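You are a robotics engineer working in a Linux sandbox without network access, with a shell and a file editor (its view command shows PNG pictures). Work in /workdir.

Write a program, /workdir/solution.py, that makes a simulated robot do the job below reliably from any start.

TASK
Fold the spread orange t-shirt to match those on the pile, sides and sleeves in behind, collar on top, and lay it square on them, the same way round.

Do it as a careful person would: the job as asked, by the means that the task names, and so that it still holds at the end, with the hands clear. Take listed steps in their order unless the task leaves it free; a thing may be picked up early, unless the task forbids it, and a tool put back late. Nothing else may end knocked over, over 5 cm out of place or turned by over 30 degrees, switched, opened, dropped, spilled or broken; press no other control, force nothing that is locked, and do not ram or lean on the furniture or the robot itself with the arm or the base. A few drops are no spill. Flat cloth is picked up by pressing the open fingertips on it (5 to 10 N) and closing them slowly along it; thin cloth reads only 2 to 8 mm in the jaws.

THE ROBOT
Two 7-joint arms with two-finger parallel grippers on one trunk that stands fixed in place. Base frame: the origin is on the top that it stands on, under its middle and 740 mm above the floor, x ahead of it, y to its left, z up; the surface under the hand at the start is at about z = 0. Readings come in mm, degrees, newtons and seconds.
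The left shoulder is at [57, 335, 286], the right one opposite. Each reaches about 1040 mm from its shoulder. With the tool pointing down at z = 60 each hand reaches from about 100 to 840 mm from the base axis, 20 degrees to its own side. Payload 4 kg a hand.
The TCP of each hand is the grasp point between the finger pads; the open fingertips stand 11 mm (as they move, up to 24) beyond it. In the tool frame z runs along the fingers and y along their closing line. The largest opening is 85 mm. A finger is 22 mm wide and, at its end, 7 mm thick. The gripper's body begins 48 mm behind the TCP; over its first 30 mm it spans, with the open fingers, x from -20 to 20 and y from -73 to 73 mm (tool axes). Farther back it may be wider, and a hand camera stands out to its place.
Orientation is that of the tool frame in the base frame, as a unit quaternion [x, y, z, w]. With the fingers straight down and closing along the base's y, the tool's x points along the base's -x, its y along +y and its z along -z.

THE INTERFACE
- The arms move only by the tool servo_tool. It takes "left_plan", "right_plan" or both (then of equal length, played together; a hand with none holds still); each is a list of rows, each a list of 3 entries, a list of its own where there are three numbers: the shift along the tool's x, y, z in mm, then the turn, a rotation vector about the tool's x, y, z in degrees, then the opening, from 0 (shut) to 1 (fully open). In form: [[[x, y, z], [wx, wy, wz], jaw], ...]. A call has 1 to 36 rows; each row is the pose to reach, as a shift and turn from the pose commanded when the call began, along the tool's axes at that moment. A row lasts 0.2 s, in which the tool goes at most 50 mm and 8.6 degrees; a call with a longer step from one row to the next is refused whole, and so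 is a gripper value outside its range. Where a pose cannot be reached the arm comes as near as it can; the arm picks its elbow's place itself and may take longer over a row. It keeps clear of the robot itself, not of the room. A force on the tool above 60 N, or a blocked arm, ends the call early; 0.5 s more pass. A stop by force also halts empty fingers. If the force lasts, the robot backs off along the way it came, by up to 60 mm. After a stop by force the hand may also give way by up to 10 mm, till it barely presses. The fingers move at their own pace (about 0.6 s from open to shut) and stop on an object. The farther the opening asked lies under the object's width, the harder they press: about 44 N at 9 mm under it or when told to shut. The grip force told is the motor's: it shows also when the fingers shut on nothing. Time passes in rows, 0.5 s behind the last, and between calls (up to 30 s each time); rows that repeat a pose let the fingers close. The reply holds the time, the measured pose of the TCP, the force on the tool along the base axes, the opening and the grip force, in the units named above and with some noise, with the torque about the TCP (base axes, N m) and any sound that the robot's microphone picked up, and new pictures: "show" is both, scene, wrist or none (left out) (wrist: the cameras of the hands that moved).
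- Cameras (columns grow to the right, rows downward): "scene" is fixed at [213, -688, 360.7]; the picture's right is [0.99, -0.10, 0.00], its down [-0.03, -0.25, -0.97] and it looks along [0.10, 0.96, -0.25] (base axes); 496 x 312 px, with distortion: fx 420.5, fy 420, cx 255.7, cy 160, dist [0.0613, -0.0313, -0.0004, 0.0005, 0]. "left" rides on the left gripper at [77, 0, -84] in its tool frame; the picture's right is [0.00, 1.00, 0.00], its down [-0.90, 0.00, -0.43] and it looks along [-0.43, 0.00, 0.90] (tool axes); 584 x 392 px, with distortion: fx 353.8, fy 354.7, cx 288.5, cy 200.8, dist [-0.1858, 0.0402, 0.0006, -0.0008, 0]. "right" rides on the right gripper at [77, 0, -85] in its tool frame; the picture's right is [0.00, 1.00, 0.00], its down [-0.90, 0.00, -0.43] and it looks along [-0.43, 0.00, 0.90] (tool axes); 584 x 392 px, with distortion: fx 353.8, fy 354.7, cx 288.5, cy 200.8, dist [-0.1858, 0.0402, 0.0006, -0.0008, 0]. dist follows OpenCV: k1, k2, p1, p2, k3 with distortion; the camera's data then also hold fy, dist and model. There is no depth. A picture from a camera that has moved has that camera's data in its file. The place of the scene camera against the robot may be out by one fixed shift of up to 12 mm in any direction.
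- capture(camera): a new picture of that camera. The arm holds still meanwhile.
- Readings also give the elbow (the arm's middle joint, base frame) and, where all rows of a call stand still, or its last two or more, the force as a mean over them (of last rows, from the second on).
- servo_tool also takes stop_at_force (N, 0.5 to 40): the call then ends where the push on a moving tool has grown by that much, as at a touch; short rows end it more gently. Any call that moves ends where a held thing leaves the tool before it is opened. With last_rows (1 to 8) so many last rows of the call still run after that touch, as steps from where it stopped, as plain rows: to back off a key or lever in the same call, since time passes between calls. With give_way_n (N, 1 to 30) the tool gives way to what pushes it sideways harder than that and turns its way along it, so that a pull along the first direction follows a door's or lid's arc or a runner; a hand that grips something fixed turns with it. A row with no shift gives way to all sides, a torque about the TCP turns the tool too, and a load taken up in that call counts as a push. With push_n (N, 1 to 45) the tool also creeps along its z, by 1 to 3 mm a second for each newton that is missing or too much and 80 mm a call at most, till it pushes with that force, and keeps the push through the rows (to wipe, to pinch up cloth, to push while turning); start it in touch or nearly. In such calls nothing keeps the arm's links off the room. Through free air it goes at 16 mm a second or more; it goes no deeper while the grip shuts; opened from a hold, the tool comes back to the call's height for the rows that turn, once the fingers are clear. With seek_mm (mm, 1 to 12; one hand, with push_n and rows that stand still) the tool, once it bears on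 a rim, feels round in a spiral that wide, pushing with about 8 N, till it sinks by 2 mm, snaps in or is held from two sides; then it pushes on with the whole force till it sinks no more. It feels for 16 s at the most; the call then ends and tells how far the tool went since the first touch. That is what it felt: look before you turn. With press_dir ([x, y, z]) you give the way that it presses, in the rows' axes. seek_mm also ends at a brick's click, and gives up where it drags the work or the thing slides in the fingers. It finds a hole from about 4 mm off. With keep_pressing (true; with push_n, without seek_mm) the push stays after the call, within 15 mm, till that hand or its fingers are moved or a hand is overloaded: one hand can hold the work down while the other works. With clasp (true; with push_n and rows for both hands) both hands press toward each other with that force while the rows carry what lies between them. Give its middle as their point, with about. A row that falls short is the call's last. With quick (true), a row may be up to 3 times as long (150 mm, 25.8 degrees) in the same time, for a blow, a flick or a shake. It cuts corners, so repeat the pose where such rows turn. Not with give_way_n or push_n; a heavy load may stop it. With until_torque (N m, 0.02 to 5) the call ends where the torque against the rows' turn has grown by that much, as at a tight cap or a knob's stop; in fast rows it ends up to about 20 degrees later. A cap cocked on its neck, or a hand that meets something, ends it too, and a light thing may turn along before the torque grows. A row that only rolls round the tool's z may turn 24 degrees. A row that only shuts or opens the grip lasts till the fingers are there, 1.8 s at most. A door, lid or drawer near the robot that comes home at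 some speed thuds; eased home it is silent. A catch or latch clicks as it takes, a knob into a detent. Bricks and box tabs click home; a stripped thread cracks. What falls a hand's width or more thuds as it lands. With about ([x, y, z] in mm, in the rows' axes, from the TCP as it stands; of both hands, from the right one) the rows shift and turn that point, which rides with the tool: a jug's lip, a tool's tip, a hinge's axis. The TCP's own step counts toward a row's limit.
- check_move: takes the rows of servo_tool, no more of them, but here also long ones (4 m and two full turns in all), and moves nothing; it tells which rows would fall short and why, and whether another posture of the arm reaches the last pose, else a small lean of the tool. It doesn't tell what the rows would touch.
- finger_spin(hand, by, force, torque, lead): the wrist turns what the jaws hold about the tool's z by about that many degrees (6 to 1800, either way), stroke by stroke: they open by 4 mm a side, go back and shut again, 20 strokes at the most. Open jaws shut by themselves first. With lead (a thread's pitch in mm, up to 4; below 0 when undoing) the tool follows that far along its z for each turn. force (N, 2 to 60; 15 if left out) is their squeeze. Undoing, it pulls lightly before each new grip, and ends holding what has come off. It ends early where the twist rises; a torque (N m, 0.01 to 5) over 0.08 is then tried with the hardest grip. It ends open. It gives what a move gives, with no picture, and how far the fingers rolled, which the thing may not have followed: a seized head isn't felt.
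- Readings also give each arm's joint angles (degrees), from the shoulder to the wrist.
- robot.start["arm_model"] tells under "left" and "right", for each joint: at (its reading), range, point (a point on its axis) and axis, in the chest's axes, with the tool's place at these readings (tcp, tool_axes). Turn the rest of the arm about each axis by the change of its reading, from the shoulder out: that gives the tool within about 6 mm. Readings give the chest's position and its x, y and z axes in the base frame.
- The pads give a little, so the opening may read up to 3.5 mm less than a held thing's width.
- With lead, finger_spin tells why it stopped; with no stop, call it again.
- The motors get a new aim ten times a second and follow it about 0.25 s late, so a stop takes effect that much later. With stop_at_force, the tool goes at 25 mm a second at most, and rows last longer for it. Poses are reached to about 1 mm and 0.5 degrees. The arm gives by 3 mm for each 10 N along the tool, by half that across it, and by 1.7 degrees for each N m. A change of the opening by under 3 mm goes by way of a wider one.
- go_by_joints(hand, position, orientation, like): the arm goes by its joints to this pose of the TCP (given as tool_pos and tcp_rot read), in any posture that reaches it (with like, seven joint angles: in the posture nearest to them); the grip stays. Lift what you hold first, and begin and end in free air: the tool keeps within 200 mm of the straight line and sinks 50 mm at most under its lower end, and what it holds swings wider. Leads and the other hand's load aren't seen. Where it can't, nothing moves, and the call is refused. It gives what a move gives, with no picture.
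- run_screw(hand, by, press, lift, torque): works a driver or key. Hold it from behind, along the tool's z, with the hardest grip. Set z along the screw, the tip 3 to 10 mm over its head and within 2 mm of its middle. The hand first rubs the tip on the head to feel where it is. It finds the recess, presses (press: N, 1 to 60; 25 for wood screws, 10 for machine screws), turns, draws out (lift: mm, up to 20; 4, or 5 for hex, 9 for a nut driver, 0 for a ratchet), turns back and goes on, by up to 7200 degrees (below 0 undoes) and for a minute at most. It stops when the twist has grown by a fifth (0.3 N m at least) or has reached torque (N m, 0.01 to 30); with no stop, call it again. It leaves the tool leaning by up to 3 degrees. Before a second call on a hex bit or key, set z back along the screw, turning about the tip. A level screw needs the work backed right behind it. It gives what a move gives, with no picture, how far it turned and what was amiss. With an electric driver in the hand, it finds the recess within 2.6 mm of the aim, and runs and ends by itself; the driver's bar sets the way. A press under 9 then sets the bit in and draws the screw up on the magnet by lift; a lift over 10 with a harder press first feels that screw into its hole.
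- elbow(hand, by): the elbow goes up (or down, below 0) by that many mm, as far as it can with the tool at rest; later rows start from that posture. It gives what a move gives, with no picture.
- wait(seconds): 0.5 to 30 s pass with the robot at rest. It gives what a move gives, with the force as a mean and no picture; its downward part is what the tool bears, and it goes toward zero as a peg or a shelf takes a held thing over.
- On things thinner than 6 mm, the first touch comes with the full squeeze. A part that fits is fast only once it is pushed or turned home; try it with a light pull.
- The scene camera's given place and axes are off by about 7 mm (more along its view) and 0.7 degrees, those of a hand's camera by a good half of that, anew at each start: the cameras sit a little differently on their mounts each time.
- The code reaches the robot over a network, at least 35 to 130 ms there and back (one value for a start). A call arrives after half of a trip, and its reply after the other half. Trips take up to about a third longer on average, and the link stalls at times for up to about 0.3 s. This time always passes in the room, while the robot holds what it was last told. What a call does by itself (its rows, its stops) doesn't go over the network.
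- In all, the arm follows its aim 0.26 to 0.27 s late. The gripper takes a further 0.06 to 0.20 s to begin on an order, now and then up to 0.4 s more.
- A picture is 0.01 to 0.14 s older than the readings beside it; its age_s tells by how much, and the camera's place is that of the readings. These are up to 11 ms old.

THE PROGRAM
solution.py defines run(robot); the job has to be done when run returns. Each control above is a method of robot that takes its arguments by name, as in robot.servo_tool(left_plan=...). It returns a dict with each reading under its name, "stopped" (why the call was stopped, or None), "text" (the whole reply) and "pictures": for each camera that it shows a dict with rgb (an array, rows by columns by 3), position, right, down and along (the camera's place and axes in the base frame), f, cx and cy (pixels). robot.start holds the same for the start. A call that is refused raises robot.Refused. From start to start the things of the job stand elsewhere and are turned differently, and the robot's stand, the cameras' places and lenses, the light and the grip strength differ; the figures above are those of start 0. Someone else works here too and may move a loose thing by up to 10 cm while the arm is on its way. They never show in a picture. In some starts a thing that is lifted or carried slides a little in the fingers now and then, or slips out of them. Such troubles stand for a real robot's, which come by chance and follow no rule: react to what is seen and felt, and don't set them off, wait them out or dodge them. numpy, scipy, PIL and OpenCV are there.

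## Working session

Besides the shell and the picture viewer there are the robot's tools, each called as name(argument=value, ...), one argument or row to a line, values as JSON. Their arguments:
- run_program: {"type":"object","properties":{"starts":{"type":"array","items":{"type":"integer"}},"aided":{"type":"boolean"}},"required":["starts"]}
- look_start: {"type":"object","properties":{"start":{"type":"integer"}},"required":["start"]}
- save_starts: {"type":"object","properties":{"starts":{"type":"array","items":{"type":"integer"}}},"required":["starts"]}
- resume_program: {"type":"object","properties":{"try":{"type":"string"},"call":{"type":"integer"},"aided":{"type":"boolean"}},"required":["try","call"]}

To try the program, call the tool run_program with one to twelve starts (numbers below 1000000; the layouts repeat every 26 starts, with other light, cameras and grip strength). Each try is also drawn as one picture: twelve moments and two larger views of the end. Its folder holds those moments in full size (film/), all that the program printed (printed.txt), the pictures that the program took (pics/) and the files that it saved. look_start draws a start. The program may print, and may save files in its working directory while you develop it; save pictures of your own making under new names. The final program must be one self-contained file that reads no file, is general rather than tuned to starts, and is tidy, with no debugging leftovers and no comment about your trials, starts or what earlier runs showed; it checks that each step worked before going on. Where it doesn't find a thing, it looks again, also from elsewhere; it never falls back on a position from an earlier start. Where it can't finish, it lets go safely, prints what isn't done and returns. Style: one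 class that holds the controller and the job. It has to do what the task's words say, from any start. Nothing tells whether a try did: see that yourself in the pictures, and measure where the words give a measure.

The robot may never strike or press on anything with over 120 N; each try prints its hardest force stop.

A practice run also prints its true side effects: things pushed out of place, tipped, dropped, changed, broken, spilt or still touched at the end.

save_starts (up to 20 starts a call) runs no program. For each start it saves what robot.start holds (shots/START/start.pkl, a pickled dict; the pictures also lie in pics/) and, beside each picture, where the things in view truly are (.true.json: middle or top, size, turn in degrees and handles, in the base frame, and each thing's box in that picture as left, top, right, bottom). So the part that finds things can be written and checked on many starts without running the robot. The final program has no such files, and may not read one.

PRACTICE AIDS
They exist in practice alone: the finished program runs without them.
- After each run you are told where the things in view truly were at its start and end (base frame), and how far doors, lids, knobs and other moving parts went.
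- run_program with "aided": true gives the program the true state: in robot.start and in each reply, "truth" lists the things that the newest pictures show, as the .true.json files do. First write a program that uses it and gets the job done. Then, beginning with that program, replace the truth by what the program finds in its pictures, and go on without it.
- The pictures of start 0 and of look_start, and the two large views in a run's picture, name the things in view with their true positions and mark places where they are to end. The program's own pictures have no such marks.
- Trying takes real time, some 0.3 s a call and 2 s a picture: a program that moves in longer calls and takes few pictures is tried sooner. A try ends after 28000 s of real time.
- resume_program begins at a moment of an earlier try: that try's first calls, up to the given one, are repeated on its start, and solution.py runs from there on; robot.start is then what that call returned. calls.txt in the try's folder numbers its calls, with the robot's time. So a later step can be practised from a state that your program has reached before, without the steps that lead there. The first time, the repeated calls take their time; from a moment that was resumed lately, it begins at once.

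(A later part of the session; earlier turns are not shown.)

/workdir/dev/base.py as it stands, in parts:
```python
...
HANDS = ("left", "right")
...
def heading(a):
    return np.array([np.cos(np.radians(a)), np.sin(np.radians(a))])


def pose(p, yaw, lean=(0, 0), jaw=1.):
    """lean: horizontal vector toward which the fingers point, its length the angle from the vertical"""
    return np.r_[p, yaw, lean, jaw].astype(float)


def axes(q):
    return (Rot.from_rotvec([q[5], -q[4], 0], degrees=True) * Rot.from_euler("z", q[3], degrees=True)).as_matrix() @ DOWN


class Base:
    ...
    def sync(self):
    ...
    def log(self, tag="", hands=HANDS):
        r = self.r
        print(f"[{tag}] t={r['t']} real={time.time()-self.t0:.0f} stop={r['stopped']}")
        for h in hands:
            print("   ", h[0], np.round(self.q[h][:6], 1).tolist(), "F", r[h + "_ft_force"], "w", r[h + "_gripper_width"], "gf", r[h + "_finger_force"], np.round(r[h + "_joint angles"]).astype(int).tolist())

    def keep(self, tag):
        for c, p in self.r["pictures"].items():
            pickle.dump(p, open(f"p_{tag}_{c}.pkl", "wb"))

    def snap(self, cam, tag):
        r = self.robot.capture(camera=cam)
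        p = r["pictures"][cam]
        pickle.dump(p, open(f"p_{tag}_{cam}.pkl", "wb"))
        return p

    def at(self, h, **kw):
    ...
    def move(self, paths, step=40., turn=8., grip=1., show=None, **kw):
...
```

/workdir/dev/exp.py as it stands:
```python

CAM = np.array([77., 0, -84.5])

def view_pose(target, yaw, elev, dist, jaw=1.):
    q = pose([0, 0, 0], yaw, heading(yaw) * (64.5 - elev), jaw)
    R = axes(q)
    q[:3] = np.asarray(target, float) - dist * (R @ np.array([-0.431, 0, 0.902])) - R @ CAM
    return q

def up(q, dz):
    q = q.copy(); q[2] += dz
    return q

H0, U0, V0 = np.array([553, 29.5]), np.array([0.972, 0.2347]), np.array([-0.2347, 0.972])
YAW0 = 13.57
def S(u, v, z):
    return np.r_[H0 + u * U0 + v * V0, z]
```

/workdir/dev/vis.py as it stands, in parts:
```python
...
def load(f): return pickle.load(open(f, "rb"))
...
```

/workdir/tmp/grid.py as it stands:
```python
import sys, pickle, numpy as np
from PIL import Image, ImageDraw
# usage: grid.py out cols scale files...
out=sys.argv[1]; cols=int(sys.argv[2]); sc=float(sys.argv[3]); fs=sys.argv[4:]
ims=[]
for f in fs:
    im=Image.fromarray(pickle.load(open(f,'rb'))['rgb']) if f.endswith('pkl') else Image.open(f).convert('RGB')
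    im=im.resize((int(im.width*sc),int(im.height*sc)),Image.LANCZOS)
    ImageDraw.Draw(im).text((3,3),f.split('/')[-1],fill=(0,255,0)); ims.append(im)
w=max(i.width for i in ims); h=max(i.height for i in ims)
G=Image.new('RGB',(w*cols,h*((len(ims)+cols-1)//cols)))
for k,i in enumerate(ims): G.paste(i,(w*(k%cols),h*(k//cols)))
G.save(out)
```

View /workdir/tmp/g.png

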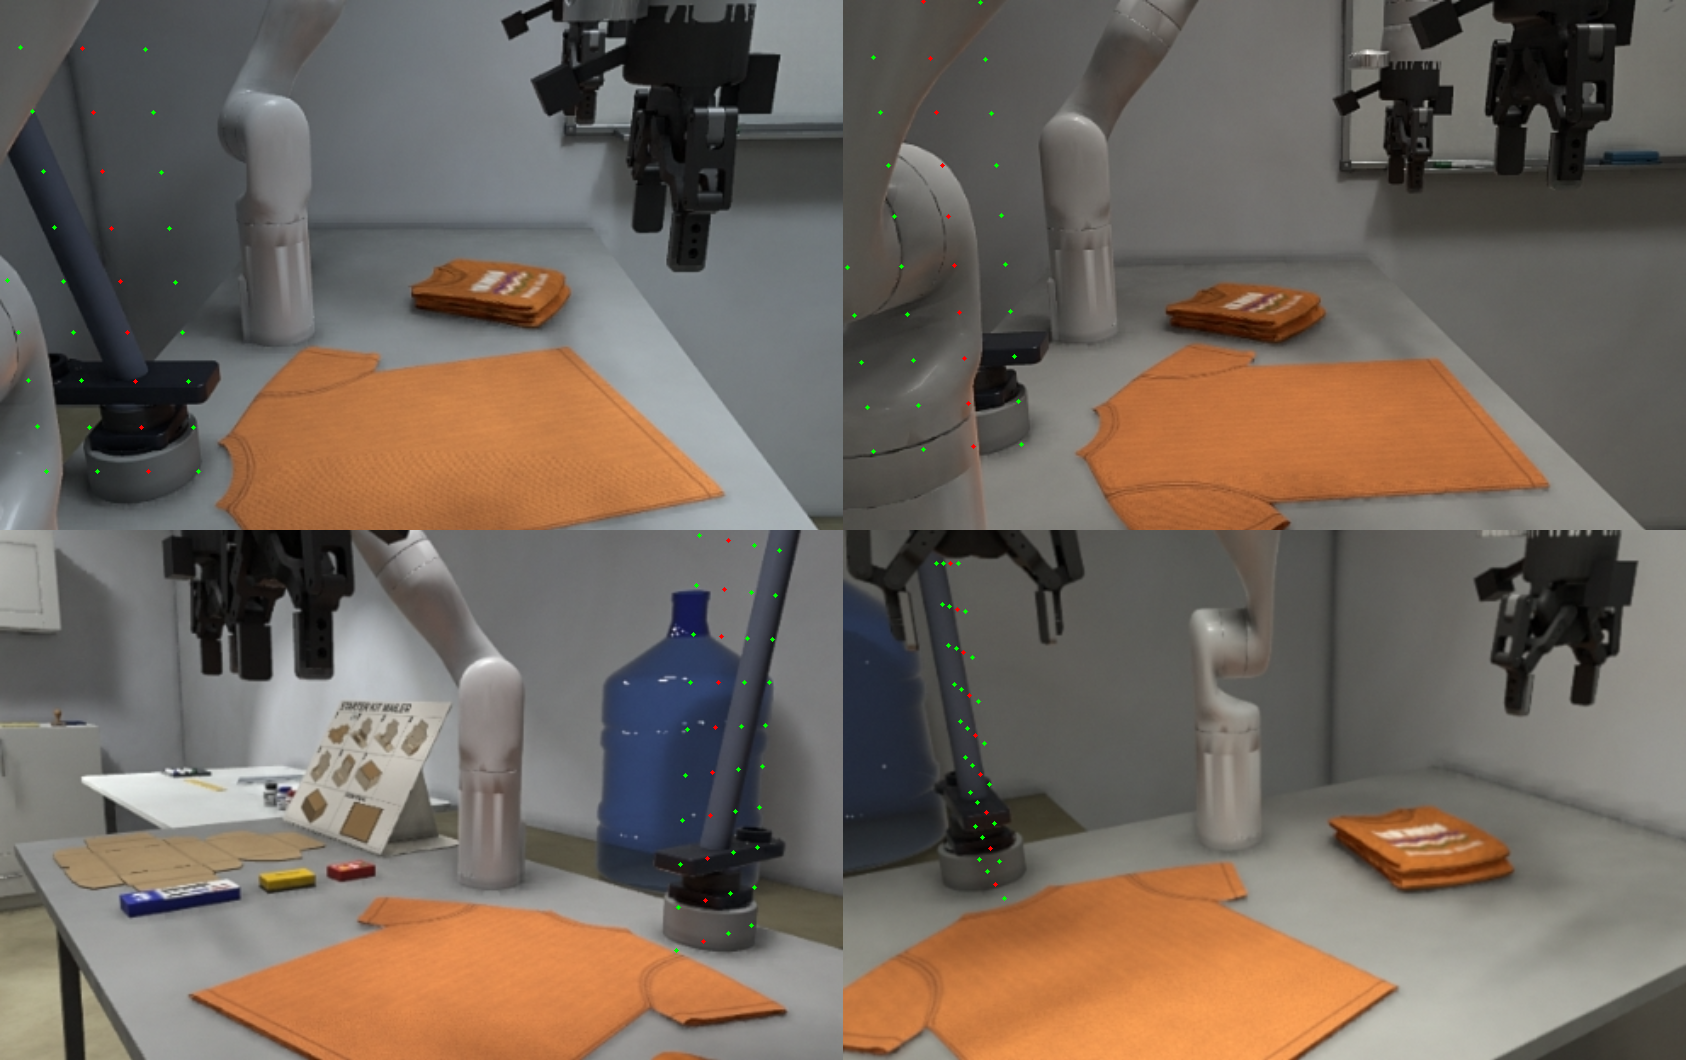

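```bash
cd /workdir; cat >> dev/exp.py <<'E'

SHOULDER = {"left": np.array([60., 330, 286]), "right": np.array([60., -330, 286])}
OTHER = {"left": "right", "right": "left"}

def true_frame(robot):
    global H0, U0, V0, YAW0
    t = [t for t in robot.start["truth"] if t["name"] == "orange t-shirt"][0]
    c = np.array(t["corners"])[:, :2]
    hem = c[np.argsort(c[:, 0])[2:]]
    hem = hem[np.argsort(hem[:, 1])]
    V0 = (hem[1] - hem[0]) / np.linalg.norm(hem[1] - hem[0])
    U0 = np.array([V0[1], -V0[0]])
    H0 = hem.mean(0)
    YAW0 = np.degrees(np.arctan2(U0[1], U0[0]))

def tip_pose(tip, yaw, lean=(0, 0), jaw=0.):
    """pose whose lowest fingertip edge is at tip's height, over tip"""
    q = pose(tip, yaw, lean, jaw)
    R = axes(q)
    q[:3] -= 23.5 * R[:, 2]
    q[2] += 11 * abs(R[2, 0])
    return q

def easy_lean(h, tip, along=None, want=(0, 0)):
    g = np.arange(-50, 51, 2.)
    L = np.stack(np.meshgrid(g, g), -1).reshape(-1, 2) if along is None else g[:, None] * np.asarray(along)
    a = np.radians(np.linalg.norm(L, axis=1)) + 1e-9
    d = np.c_[np.radians(L) * (np.sin(a) / a)[:, None], -np.cos(a)]
    w = np.asarray(tip) - 333 * d
    own = np.linalg.norm(w - SHOULDER[h], axis=1)
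    other = np.linalg.norm((w - SHOULDER[OTHER[h]])[:, :2], axis=1)
    cost = np.linalg.norm(L - want, axis=1) + np.maximum(0, 290 - own) + np.maximum(0, own - 700) + np.maximum(0, 210 - other)
    return L[np.argmin(cost)]

def pinch(b, grips, force=7, tag="p"):
    """grips: hand -> (open pose at touch, shut pose)"""
    b.move({h: [up(g[0], 8)] for h, g in grips.items()})
    b.move({h: [up(g[0], 1)] * 5 for h, g in grips.items()}, push_n=force)
    b.log(tag + " press", grips)
    paths = {}
    for h, g in grips.items():
        q = b.q[h].copy(); q[:3] += g[1][:3] - g[0][:3]; q[6] = 0
        paths[h] = [q, q]
    b.move(paths, grip=0.05, push_n=force)
    b.log(tag + " shut", grips)

def overview(b, tag):
    b.move({h: [b.at(h, z=150)] for h in HANDS})
    c = S(-215, 0, 0)
    b.move({"left": [pose([380, 380, 300], 60)], "right": [pose([c[0] + 10, c[1], 380], 0, (-12, 0))]})
    b.snap("right", tag)

def side_fold(b, s, vf=94., tag="L"):
    hem_h, slv_h = ("left", "right") if s > 0 else ("right", "left")
    jaw = 0.4
    w = 85 * jaw
    n = np.array([0.484, 0.875])
    cuff = np.array([-305., 232.])
    paths, grips, after = {}, {}, {}
    for h, edge, nrm in ((hem_h, np.array([-18., 166]), np.array([0, 1.])), (slv_h, cuff, n)):
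        a = np.degrees(np.arctan2(nrm[0], nrm[1]))
        base_yaw = YAW0 + (180 * s if h == hem_h else 0)
        mid = edge - nrm * (w / 2 - 4)
        held = edge - nrm * (w - 4 - 1.5)
        yaw0, yaw1 = base_yaw - s * a, base_yaw + s * a
        lean = easy_lean(h, S(mid[0], s * mid[1], 2), heading(yaw0))
        grips[h] = (tip_pose(S(mid[0], s * mid[1], 1), yaw0, lean, jaw), tip_pose(S(held[0], s * held[1], 1), yaw0, lean, 0))
        r = held[1] - vf
        vt = vf - r + 8
        path = []
        for t in np.linspace(0, 1, 13)[1:]:
            v = held[1] + (vt - held[1]) * (1 - np.cos(np.pi * t)) / 2
            z = 2 + 8 * t + 0.75 * r * np.sin(np.pi * t)
            tip = S(held[0], s * v, z)
            path.append(tip_pose(tip, yaw0 + (yaw1 - yaw0) * t, easy_lean(h, tip, want=lean * (1 - t)), 0))
        paths[h] = path
        e = path[-1].copy(); e[6] = 0.2
        on = np.r_[nrm[0] * U0 - s * nrm[1] * V0, 0]
        e2 = e.copy(); e2[:3] += 40 * on
        after[h] = [e, e2, up(e2, 60)]
    b.move({h: [up(g[0], 220), up(g[0], 40)] for h, g in grips.items()})
    b.log(tag + " above")
    pinch(b, grips, tag=tag)
    b.move({h: p[:6] for h, p in paths.items()}, step=30, show="both")
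    b.keep(tag + "mid"); b.log(tag + " mid")
    b.move({h: p[6:] for h, p in paths.items()}, step=30, show="both")
    b.keep(tag + "end"); b.log(tag + " end")
    b.move(after, step=20, grip=0.1)
E
cat > dev/e3.py <<'E'

def run(robot):
    b = Base(robot)
    print("wall", time.time() % 10000)
    true_frame(robot)
    side_fold(b, 1)
    overview(b, "top1")
    print("wall", time.time() % 10000)
E
cat dev/base.py dev/exp.py dev/e3.py > solution.py
```

```text
(no output)
```

run_program(
  starts=[0,5,3],
  aided=true,
)

```text
start 0: the program ran to its end; ended at 24 s after 11 calls; force stops 0; side effects: none; picture: runs/006_start0/film.png
truly, at the start (base frame, mm): orange t-shirt middle [328.0, -25.0, 2.0]; folded orange t-shirt middle [328.0, 427.0, 31.0], turned 120.0 degrees; marker pack middle [470.0, -375.0, 10.0], turned -180.0 degrees; folded orange t-shirt middle [326.0, 438.0, 10.0], turned 118.0 degrees; mini eraser middle [320.0, -375.0, 10.0], turned 176.0 degrees; brown mailer right inner wall middle [445.0, -471.0, 2.0], turned to 0.0 degrees (shut 90.0, open 0.0); brown mailer right wall top middle [445.0, -505.0, 2.0], turned to 0.0 degrees (shut 90.0, open 0.0)
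truly, at the end (base frame, mm): orange t-shirt middle [338.0, -55.0, 4.0]; folded orange t-shirt middle [328.0, 427.0, 31.0], turned 120.0 degrees; folded orange t-shirt middle [326.0, 438.0, 10.0], turned 118.0 degrees
truly, parts that move: brown mailer right inner wall turns from 90 (shut) to 0 (open) degrees: 0 at the start, 0 to 0 on the way, 0 at the end; brown mailer right wall top turns from 90 (shut) to 0 (open) degrees: 0 at the start, 0 to 0 on the way, 0 at the end
wall 9320.828501462936
[L above] t=7.8 real=8 stop=None
    l [498.9, 174.4, 63.2, 193.8, -0.3, 0.2] F [-0.2, 0.0, -0.3] w 34.0 gf 0.1 [13, 40, -9, 101, 9, 41, -41]
    r [194.8, 168.7, 63.7, -15.4, -0.1, -0.1] F [-0.3, -0.3, -0.1] w 33.9 gf 0.0 [55, 49, -34, 89, 32, 52, 64]
[L press] t=10.4 real=24 stop=None
    l [500.4, 172.8, 25.4, 193.7, -0.0, 0.1] F [-1.6, -0.6, 5.9] w 34.2 gf 0.7 [14, 44, -8, 102, 10, 35, -42]
    r [199.6, 172.3, 25.5, -15.4, 0.1, 0.2] F [-1.1, -1.7, 8.6] w 34.3 gf 0.6 [56, 53, -32, 90, 35, 47, 63]
[L shut] t=12.8 real=50 stop=None
    l [504.3, 159.5, 26.2, 193.6, -0.0, 0.1] F [-1.6, 2.2, 7.1] w 4.1 gf 16.7 [16, 44, -8, 100, 9, 36, -42]
    r [195.2, 158.2, 26.2, -15.2, 0.5, 0.5] F [0.7, 1.4, 5.9] w 3.1 gf 44.1 [56, 51, -32, 94, 36, 45, 62]
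[L mid] t=14.8 real=95 stop=None
    l [510.7, 119.7, 59.5, 193.6, -0.3, 0.2] F [0.1, 0.0, -0.4] w 4.1 gf 15.7 [20, 43, -8, 94, 8, 44, -45]
    r [220.3, 48.0, 110.1, 13.4, -0.2, -0.6] F [0.3, -0.5, -0.6] w 3.1 gf 43.7 [36, 38, -47, 108, 36, 50, 93]
[L end] t=16.7 real=121 stop=None
    l [522.0, 81.7, 33.2, 193.6, 0.2, 0.0] F [-0.2, 1.1, 1.7] w 4.1 gf 15.4 [24, 48, -7, 90, 8, 43, -48]
    r [244.1, -56.1, 32.5, 42.6, -0.3, 0.2] F [-0.5, -0.3, 1.2] w 3.1 gf 43.9 [24, 42, -44, 127, 57, 34, 110]
wall 9469.837368488312

start 5: the program ran to its end; ended at 24 s after 11 calls; force stops 0; side effects: none; picture: runs/006_start5/film.png
truly, at the start (base frame, mm): orange t-shirt middle [269.0, 43.0, 2.0]; marker pack middle [470.0, -325.0, 10.0], turned -180.0 degrees; folded orange t-shirt middle [248.0, 521.0, 31.0], turned 123.0 degrees; mini eraser middle [320.0, -325.0, 10.0], turned 176.0 degrees; folded orange t-shirt middle [245.0, 532.0, 10.0], turned 120.0 degrees; magnet pack middle [215.0, -325.0, 9.0], turned -177.0 degrees; brown mailer right inner wall middle [445.0, -421.0, 2.0], turned to 0.0 degrees (shut 90.0, open 0.0)
truly, at the end (base frame, mm): orange t-shirt middle [293.0, 8.0, 5.0]; folded orange t-shirt middle [248.0, 521.0, 31.0], turned 123.0 degrees; folded orange t-shirt middle [245.0, 532.0, 10.0], turned 120.0 degrees
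truly, parts that move: brown mailer right inner wall turns from 90 (shut) to 0 (open) degrees: 0 at the start, 0 to 0 on the way, 0 at the end
wall 9319.849973678589
[L above] t=8.0 real=9 stop=None
    l [406.3, 265.6, 63.5, 202.8, -0.3, -0.2] F [-1.0, -0.8, 0.7] w 34.5 gf 0.1 [-9, 33, -26, 122, 27, 31, -60]
    r [116.8, 215.1, 67.2, -6.0, -21.9, 2.4] F [-1.5, 0.5, 0.3] w 34.6 gf 0.1 [56, 54, -31, 80, 3, 54, 96]
[L press] t=10.4 real=25 stop=None
    l [407.5, 266.3, 24.8, 202.7, 0.5, -0.2] F [0.0, -0.4, 8.4] w 34.5 gf 0.7 [-4, 37, -19, 124, 31, 22, -63]
    r [117.7, 215.1, 27.4, -6.4, -21.7, 2.4] F [0.4, -1.3, 7.2] w 34.6 gf 0.6 [56, 58, -30, 81, 4, 49, 96]
[L shut] t=12.9 real=54 stop=None
    l [413.0, 253.4, 26.2, 202.6, 0.4, 0.2] F [-1.0, 2.0, 7.9] w 3.5 gf 42.7 [-2, 38, -19, 123, 30, 24, -65]
    r [116.2, 201.3, 28.3, -6.1, -21.6, 2.5] F [-0.4, 1.3, 8.0] w 3.7 gf 13.7 [55, 56, -30, 84, 5, 47, 97]
[L mid] t=14.9 real=85 stop=None
    l [428.7, 214.4, 58.9, 203.0, -0.2, -0.0] F [-0.4, 0.5, 0.7] w 3.3 gf 43.1 [0, 36, -24, 116, 25, 34, -64]
    r [154.5, 96.6, 113.0, 22.5, -10.0, 1.4] F [0.1, 1.0, 0.6] w 3.7 gf 12.2 [46, 38, -37, 102, 16, 48, 114]
[L end] t=16.8 real=111 stop=None
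    l [442.4, 180.3, 34.5, 203.0, -0.2, -0.0] F [-0.2, -0.7, 1.8] w 3.3 gf 43.0 [6, 40, -21, 112, 26, 32, -68]
    r [192.2, -1.3, 33.4, 52.0, -0.2, 0.1] F [-1.0, 0.6, 2.6] w 3.7 gf 12.8 [47, 38, -29, 123, 40, 28, 126]
wall 9462.639940023422

start 3: the program ran to its end; ended at 19 s after 11 calls; force stops 0; side effects: none; picture: runs/006_start3/film.png
truly, at the start (base frame, mm): orange t-shirt middle [297.0, -73.0, 2.0]; marker pack middle [470.0, -475.0, 10.0], turned -180.0 degrees; brown mailer right inner wall middle [445.0, -571.0, 2.0], turned to 0.0 degrees (shut 90.0, open 0.0); brown mailer right wall top middle [445.0, -605.0, 2.0], turned to 0.0 degrees (shut 90.0, open 0.0); brown mailer right front ear middle [537.0, -647.0, 2.0], turned to -0.0 degrees (shut 90.0, open 0.0); brown mailer right outer wall middle [445.0, -640.0, 2.0], turned to 0.0 degrees (shut 90.0, open 0.0); mini eraser middle [320.0, -475.0, 10.0], turned 176.0 degrees; folded orange t-shirt middle [338.0, 378.0, 31.0], turned 100.0 degrees; brown mailer front wall middle [538.0, -770.0, 2.0], turned to 0.0 degrees (shut 90.0, open 0.0); folded orange t-shirt middle [336.0, 380.0, 10.0], turned 97.0 degrees; brown mailer middle [445.0, -770.0, 2.0], turned 90.0 degrees; magnet pack middle [215.0, -475.0, 9.0], turned -177.0 degrees
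truly, at the end (base frame, mm): orange t-shirt middle [297.0, -73.0, 2.0]; folded orange t-shirt middle [338.0, 378.0, 31.0], turned 100.0 degrees; folded orange t-shirt middle [336.0, 380.0, 10.0], turned 97.0 degrees
truly, parts that move: brown mailer right inner wall turns from 90 (shut) to 0 (open) degrees: 0 at the start, 0 to 0 on the way, 0 at the end; brown mailer right wall top turns from 90 (shut) to 0 (open) degrees: 0 at the start, 0 to 0 on the way, 0 at the end; brown mailer right front ear turns from 90 (shut) to 0 (open) degrees: -0 at the start, -0 to -0 on the way, -0 at the end; brown mailer right outer wall turns from 90 (shut) to 0 (open) degrees: 0 at the start, 0 to 0 on the way, 0 at the end; brown mailer front wall turns from 90 (shut) to 0 (open) degrees: 0 at the start, 0 to 0 on the way, 0 at the end
wall 9320.951874256134
[L above] t=5.2 real=5 stop=None
    l [499.0, 70.6, 253.2, 130.3, -0.0, -0.1] F [0.4, -0.3, 0.1] w 36.5 gf 0.1 [32, 30, 2, 77, -1, 74, 20]
    r [341.7, -48.8, 241.1, -21.4, 0.1, 0.3] F [-0.1, 0.0, -0.4] w 36.1 gf 0.2 [88, 72, 124, 102, -62, 117, -175]
[L press] t=7.5 real=8 stop=None
    l [504.0, 69.9, 198.5, 141.1, -0.1, 0.0] F [0.4, 0.2, 0.1] w 34.4 gf 0.0 [33, 33, 4, 82, -3, 66, 11]
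    r [338.2, -45.5, 235.2, -21.4, 0.0, 0.2] F [0.9, 0.4, -0.2] w 33.4 gf 0.2 [89, 73, 124, 103, -63, 117, -176]
[L shut] t=10.0 real=11 stop=None
    l [503.2, 54.5, 177.0, 141.2, -0.2, 0.2] F [0.1, 0.1, -0.8] w 0.1 gf 32.1 [34, 35, 4, 82, -3, 63, 9]
    r [329.9, -58.6, 215.6, -21.6, 0.2, 0.4] F [1.1, 0.0, -0.4] w 0.0 gf 30.5 [90, 74, 124, 108, -62, 115, -173]
[L mid] t=11.0 real=14 stop=None
    l [504.2, 55.7, 148.8, 148.4, 0.1, -0.1] F [-0.1, 0.0, 0.0] w 0.1 gf 32.1 [35, 37, 6, 84, -4, 59, 4]
    r [318.6, -38.5, 196.6, -22.1, 0.2, 0.3] F [-0.5, 0.3, -0.5] w 0.0 gf 29.6 [91, 78, 124, 108, -66, 118, -176]
[L end] t=12.3 real=17 stop=None
    l [512.1, 21.0, 96.0, 165.3, 0.0, 0.2] F [-0.4, 0.3, -0.4] w 0.1 gf 32.6 [40, 44, 10, 82, -8, 55, -13]
    r [269.1, -19.9, 158.4, -11.0, 0.3, 0.3] F [-0.1, -0.8, -0.3] w 0.0 gf 30.3 [100, 82, 123, 115, -68, 116, -169]
wall 9345.080800294876
```

```bash
cd /workdir; python3 -c "
import pickle
for s in range(13):
    d=pickle.load(open(f'shots/{s}/start.pkl','rb'))
    print(s,d['left_tool_pos'],d['left_tcp_rot'],d['left_joint angles'],d['right_tool_pos'],d['right_joint angles'])
"; python3 tmp/grid.py tmp/g.png 3 1 runs/006_start0/p_{Lmid_scene,Lmid_left,Lmid_right,Lend_scene,Lend_left,Lend_right,top1_right}.pkl runs/006_start5/p_{Lend_scene,top1_right}.pkl
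```

```text
0 [469.0, 274.3, 314.8] [0.0, 1.0, 0.001, 0.0] [-31.7, 24.1, -58.6, 86.7, 20.7, 80.9, 152.0] [422.3, -182.2, 312.9] [-13.2, 17.1, -46.7, 91.0, 12.6, 77.4, 145.0]
1 [511.4, 183.7, 248.5] [-0.001, 1.0, 0.0, 0.0] [-12.0, 33.9, -50.4, 83.7, 26.5, 74.8, 139.5] [493.1, -228.8, 305.6] [-22.4, 29.1, -57.6, 82.2, 24.5, 82.0, 144.8]
2 [439.8, 134.7, 334.3] [-0.001, 1.0, 0.0, 0.0] [9.0, 18.0, -25.4, 81.8, 7.7, 82.0, 145.6] [491.3, -232.7, 305.6] [-26.4, 32.2, -66.0, 82.6, 29.3, 83.9, 140.7]
3 [451.0, 89.5, 277.9] [0.0, 1.0, 0.0, 0.0] [13.4, 24.5, -27.3, 83.7, 11.4, 74.5, 138.3] [568.3, -450.8, 240.6] [14.4, 38.1, 51.6, 76.7, -29.6, 78.9, -143.3]
4 [449.2, 98.0, 253.1] [0.0, 1.0, 0.0, 0.0] [11.3, 25.2, -28.9, 87.9, 12.6, 70.2, 137.8] [558.7, -354.2, 245.5] [27.4, 35.0, 52.6, 81.3, -27.9, 77.2, -153.7]
5 [440.5, 318.1, 292.0] [-0.001, 1.0, 0.0, 0.001] [-50.6, 37.5, -89.0, 95.2, 37.7, 85.2, 138.1] [450.9, -89.5, 297.7] [12.5, 24.0, -29.0, 81.0, 11.6, 78.0, 138.3]
6 [508.5, 428.9, 267.8] [0.0, 1.0, 0.0, 0.0] [19.2, 27.2, 49.2, 86.9, -20.9, 75.5, -147.9] [374.1, -38.4, 339.5] [38.1, 16.4, -6.4, 81.2, 1.8, 82.5, 135.6]
7 [455.3, 297.1, 312.7] [-0.001, 1.0, 0.0, 0.001] [-43.2, 28.5, -74.3, 89.7, 27.6, 82.8, 147.2] [444.8, -116.5, 273.6] [4.7, 23.5, -35.3, 87.8, 13.9, 73.0, 138.1]
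8 [541.5, 45.1, 301.2] [0.0, 1.0, 0.0, 0.0] [20.6, 37.5, -21.7, 56.7, 13.0, 87.8, 141.4] [465.3, -281.1, 311.2] [-40.8, 35.5, -82.3, 87.8, 35.2, 87.3, 138.3]
9 [498.8, 216.1, 297.2] [0.0, 1.0, 0.0, 0.0] [-24.1, 35.8, -69.0, 81.5, 33.2, 85.0, 136.2] [430.5, -161.6, 312.8] [-7.6, 18.9, -44.0, 88.3, 13.3, 78.1, 142.4]
10 [388.0, 246.7, 309.4] [-0.001, 1.0, 0.0, 0.0] [-47.2, 30.1, -92.6, 99.4, 30.3, 83.1, 130.2] [449.3, -97.5, 273.3] [10.6, 24.4, -30.2, 85.4, 12.5, 73.5, 138.0]
11 [428.5, 166.9, 318.4] [-0.001, 1.0, 0.0, 0.0] [-3.9, 16.7, -37.0, 88.2, 10.2, 78.4, 146.0] [475.5, -263.1, 331.3] [-35.1, 32.2, -75.5, 82.6, 31.1, 88.6, 141.4]
12 [431.1, 160.4, 297.1] [-0.001, 1.0, 0.0, 0.0] [-2.9, 18.3, -37.2, 90.5, 11.3, 75.0, 144.2] [456.0, -295.9, 315.0] [-44.7, 35.7, -85.6, 89.2, 35.6, 88.1, 138.8]
```

View /workdir/tmp/g.png

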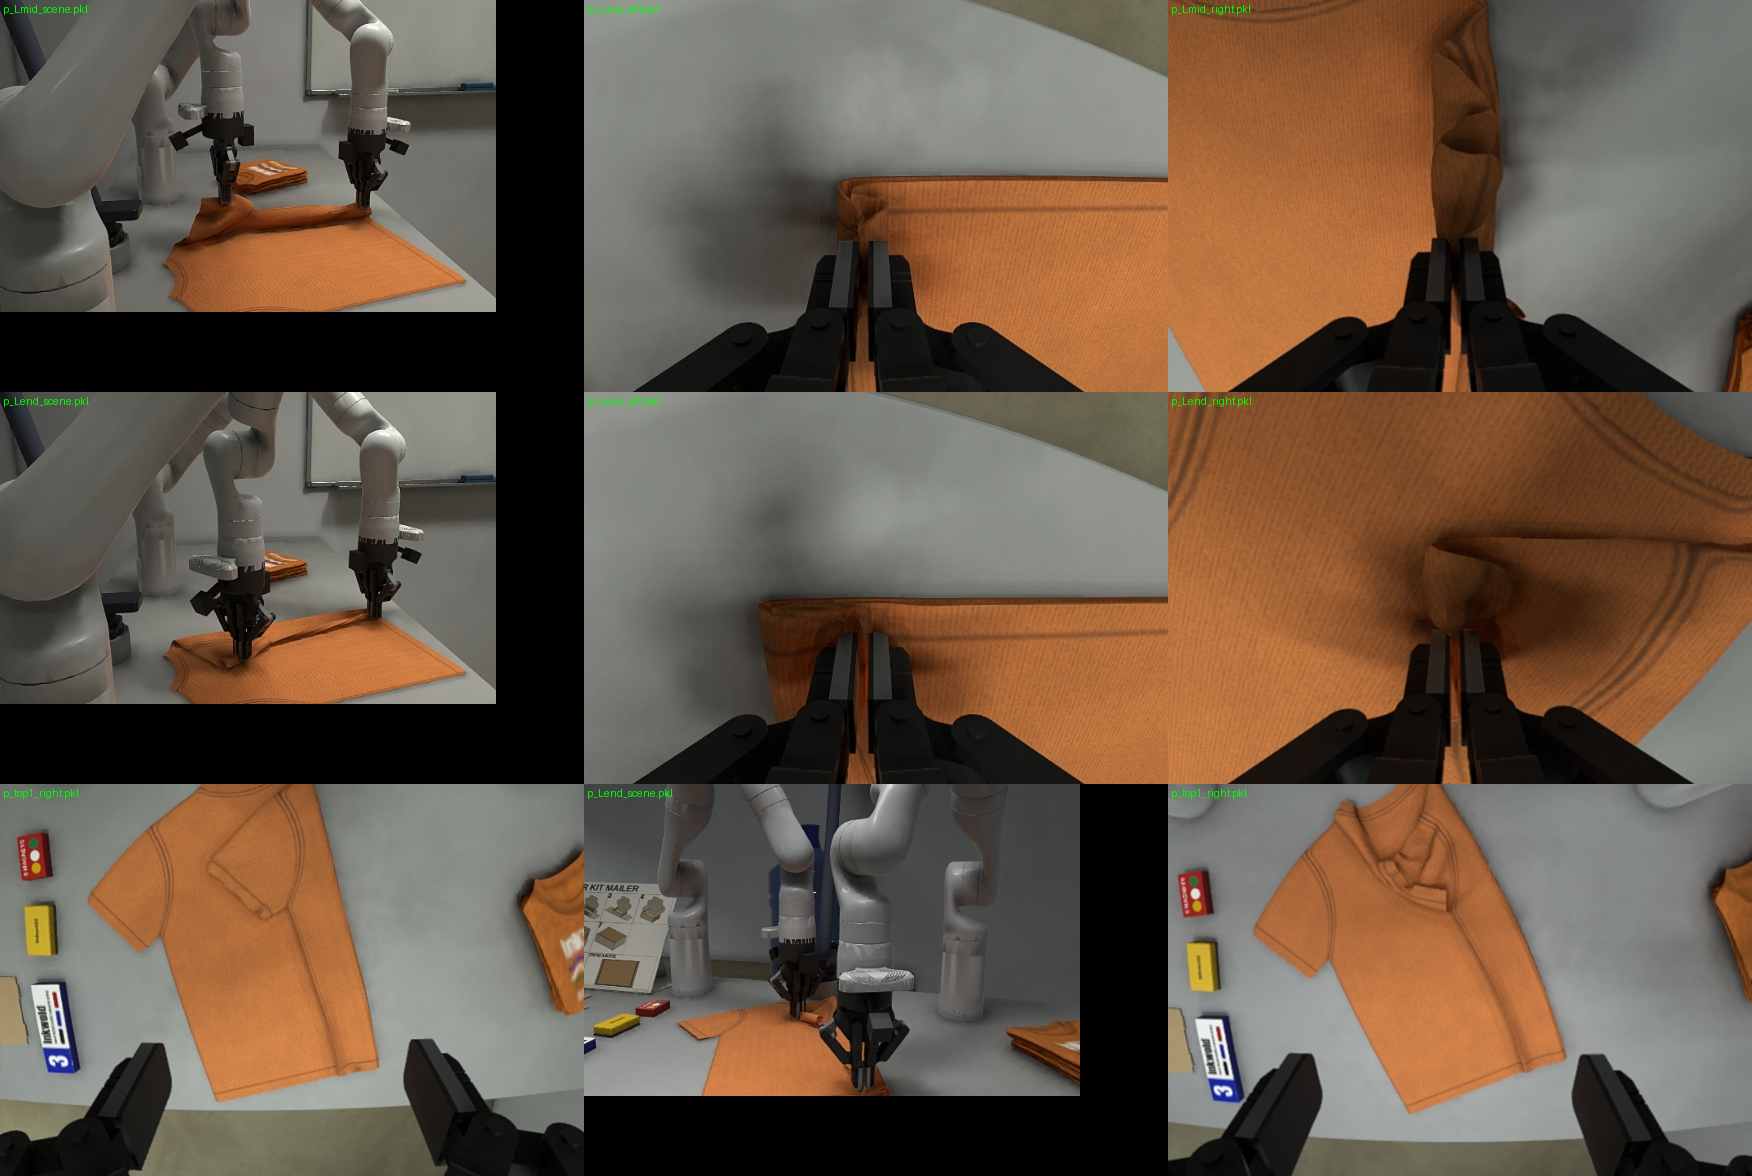

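```bash
cd /workdir; ls runs/006_start5/film; python3 tmp/grid.py tmp/g.png 3 1 runs/006_start5/p_{Lmid_scene,Lmid_right,Lend_right}.pkl runs/006_start5/film/{08,09,11}*.png
```

```text
00_0s.png
01_5s.png
02_5s.png
03_11s.png
04_11s.png
05_15s.png
06_15s.png
07_17s.png
08_17s.png
09_24s.png
10_24s.png
11_24s.png
```

View /workdir/tmp/g.png

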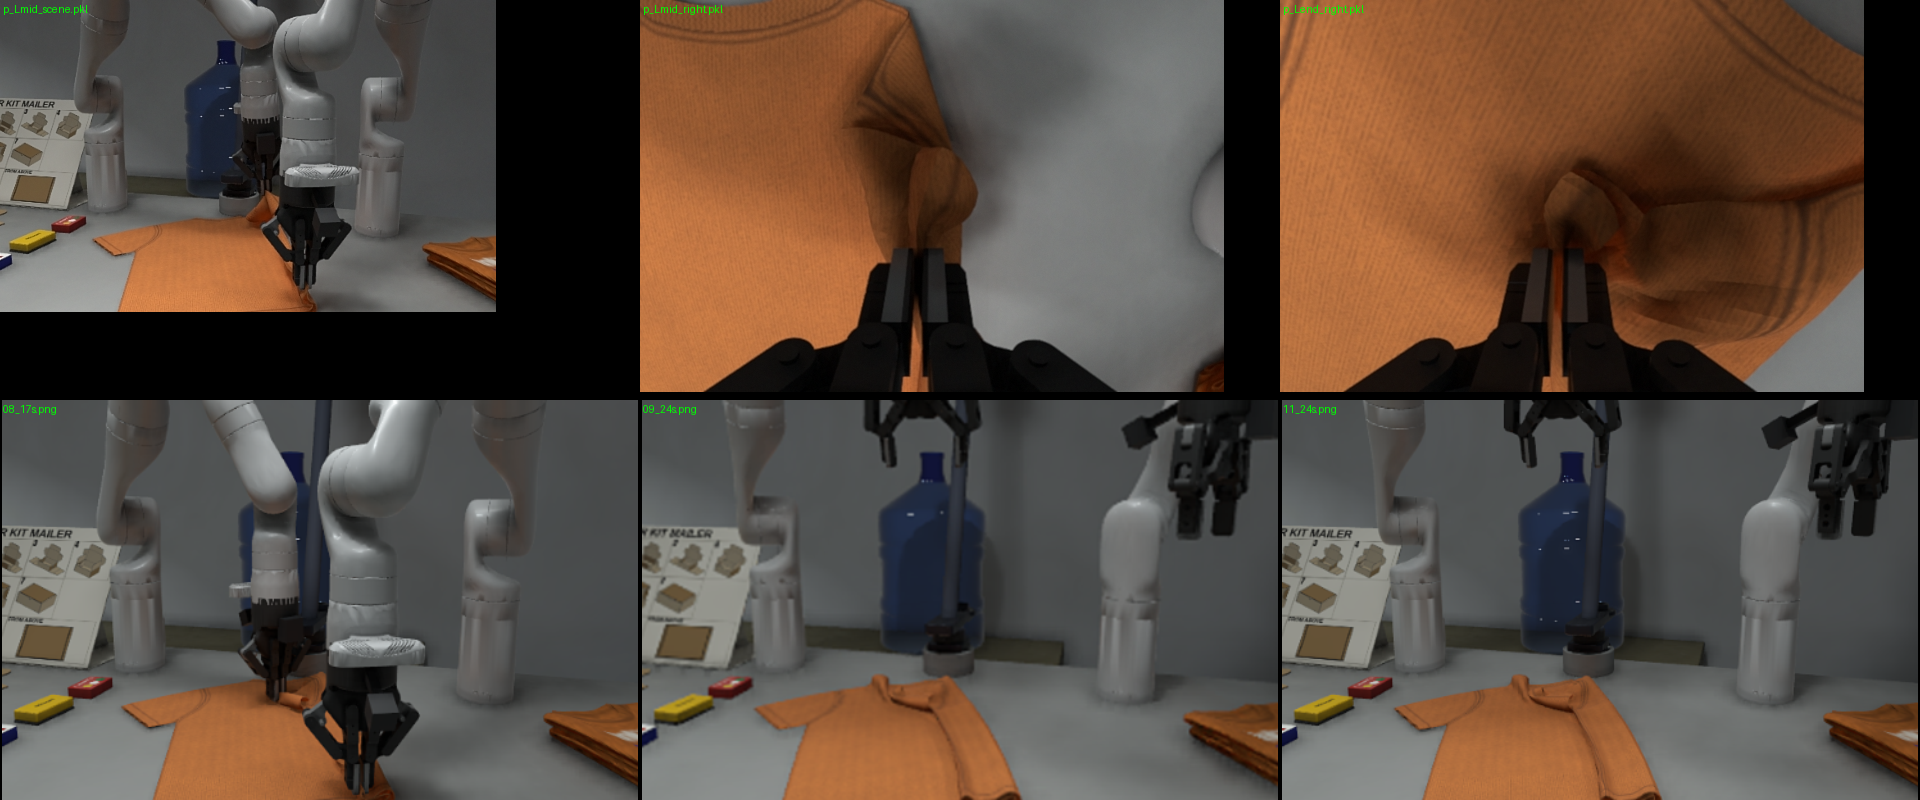

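```bash
cd /workdir; python3 - <<'E'
import re
s=open('dev/exp.py').read()
s=s[:s.index('def pinch(')]
s+='''
CENTRES = [(328,-25),(328,-4),(304,-64),(297,-73),(296,-57),(269,43),(307,58),(278,56),(286,-64),(284,35),(269,36),(307,-64),(285,-53)]
def layout(robot):
    t = [t for t in robot.start["truth"] if t["name"] == "orange t-shirt"][0]
    return int(np.argmin(np.linalg.norm(np.array(CENTRES) - t["centre"][:2], axis=1)))

def home(b):
    for h, s in (("left", 1), ("right", -1)):
        if b.r[h + "_joint angles"][6] < 0:
            q = pose([450, s * 300, 300], s * 30)
            b.r = b.robot.go_by_joints(hand=h, position=q[:3].tolist(), orientation=Rot.from_matrix(axes(q)).as_quat().tolist(), like=[-20, 22, -40, 88, 15, 78, 125])
            b.sync()
            b.log("home", [h])

def check(b, want, tag):
    for h, q in want.items():
        e = np.linalg.norm(b.q[h][:3] - q[:3]); a = np.linalg.norm(b.q[h][3:6] - q[3:6])
        if e > 4 or a > 3:
            print("OFF", tag, h, round(e), round(a), np.round(q).tolist(), b.r[h + "_joint angles"], b.r["stopped"])

def go(b, paths, tag="", **kw):
    b.move(paths, **kw)
    check(b, {h: p[-1] for h, p in paths.items()}, tag)

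def pinch(b, grips, force=7, tag="p", grip=0.06, clear=8):
    """grips: hand -> (open pose at touch, shut pose)"""
    go(b, {h: [up(g[0], clear)] for h, g in grips.items()}, tag + " near")
    b.move({h: [b.q[h].copy()] * (3 + clear // 3) for h, g in grips.items()}, push_n=force)
    b.log(tag + " press", grips)
    paths = {}
    for h, g in grips.items():
        q = b.q[h].copy(); q[:3] += g[1][:3] - g[0][:3]; q[3:6] = g[1][3:6]; q[6] = 0
        paths[h] = [q, q]
    b.move(paths, grip=grip, push_n=force)
    if b.r["stopped"]:
        b.log(tag + " stopped", grips)
        b.move({h: [b.at(h, jaw=0)] * 2 for h in grips}, push_n=force)
    b.log(tag + " shut", grips)

def overview(b, tag, c=None):
    b.move({h: [b.at(h, z=max(170, b.q[h][2]))] for h in HANDS})
    c = S(-225, 0, 0) if c is None else c
    b.move({"left": [pose([380, 400, 300], 60, jaw=0)], "right": [pose([c[0] - 30, c[1], 380], 0, (-14, 0))]})
    b.snap("right", tag)

def side_fold(b, s, vf=94., tag="L", jaw=0.4, cuff_at=16., end_lean=0., z_end=14., pn=1.4, pics=False):
    hem_h, slv_h = ("left", "right") if s > 0 else ("right", "left")
    w = 85 * jaw
    n = np.array([0.484, 0.875])
    cuff = np.array([-345., 254.]) + cuff_at * np.array([0.875, -0.484])
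    paths, grips, after = {}, {}, {}
    for h, edge, nrm in ((hem_h, np.array([-16., 166]), np.array([0, 1.])), (slv_h, cuff, n)):
        a = np.degrees(np.arctan2(nrm[0], nrm[1]))
        base_yaw = YAW0 + (180 * s if h == hem_h else 0)
        mid = edge - nrm * (w / 2 - 4)
        held = edge - nrm * (w - 4 - 1.5)
        yaw0, yaw1 = base_yaw - s * a, base_yaw + s * a
        lean = easy_lean(h, S(mid[0], s * mid[1], 2), heading(yaw0))
        grips[h] = (tip_pose(S(mid[0], s * mid[1], 1), yaw0, lean, jaw), tip_pose(S(held[0], s * held[1], 1), yaw0, lean, 0))
        r = held[1] - vf
        vt = vf - r + 8
        back = -nrm[0] * U0 + s * nrm[1] * V0
        path = []
        for t in np.linspace(0, 1, 13)[1:]:
            c = np.cos(np.pi * t)
            v = held[1] + (vt - held[1]) * (1 - c) / 2
            z = max(2 + (z_end - 2) * t, 0.97 * r * (1 - abs(c) ** pn) ** (1 / pn))
            tip = S(held[0], s * v, z)
            path.append(tip_pose(tip, yaw0 + (yaw1 - yaw0) * t, easy_lean(h, tip, want=lean * (1 - t) + end_lean * t * back), 0))
        paths[h] = path
        e = path[-1].copy(); e[6] = 0.2
        e2 = e.copy(); e2[:3] -= 30 * axes(e)[:, 2]
        after[h] = [e, e2, up(e2, 60)]
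    go(b, {h: [up(g[0], 220), up(g[0], 40)] for h, g in grips.items()}, tag + " above")
    pinch(b, grips, tag=tag)
    go(b, paths, tag + " end", step=30, show="wrist" if pics else None)
    b.keep(tag + "end"); b.log(tag + " end")
    b.move(after, step=25, grip=0.1)
'''
open('dev/exp.py','w').write(s)
E
cat > dev/e4.py <<'E'

def run(robot):
    b = Base(robot)
    k = layout(robot)
    true_frame(robot)
    home(b)
    kw = dict(jaw=(0.4, 0.28)[k % 2], cuff_at=(16, 16, 45)[k % 3], end_lean=(0, 35)[k // 6])
    print(k, kw)
    side_fold(b, 1, tag="L", pics=True, **kw)
    overview(b, "top1")
    side_fold(b, -1, tag="R", z_end=18, pics=True, **kw)
    overview(b, "top2")
    print("real", time.time() - b.t0)
E
cat dev/base.py dev/exp.py dev/e4.py > solution.py
```

```text
(no output)
```

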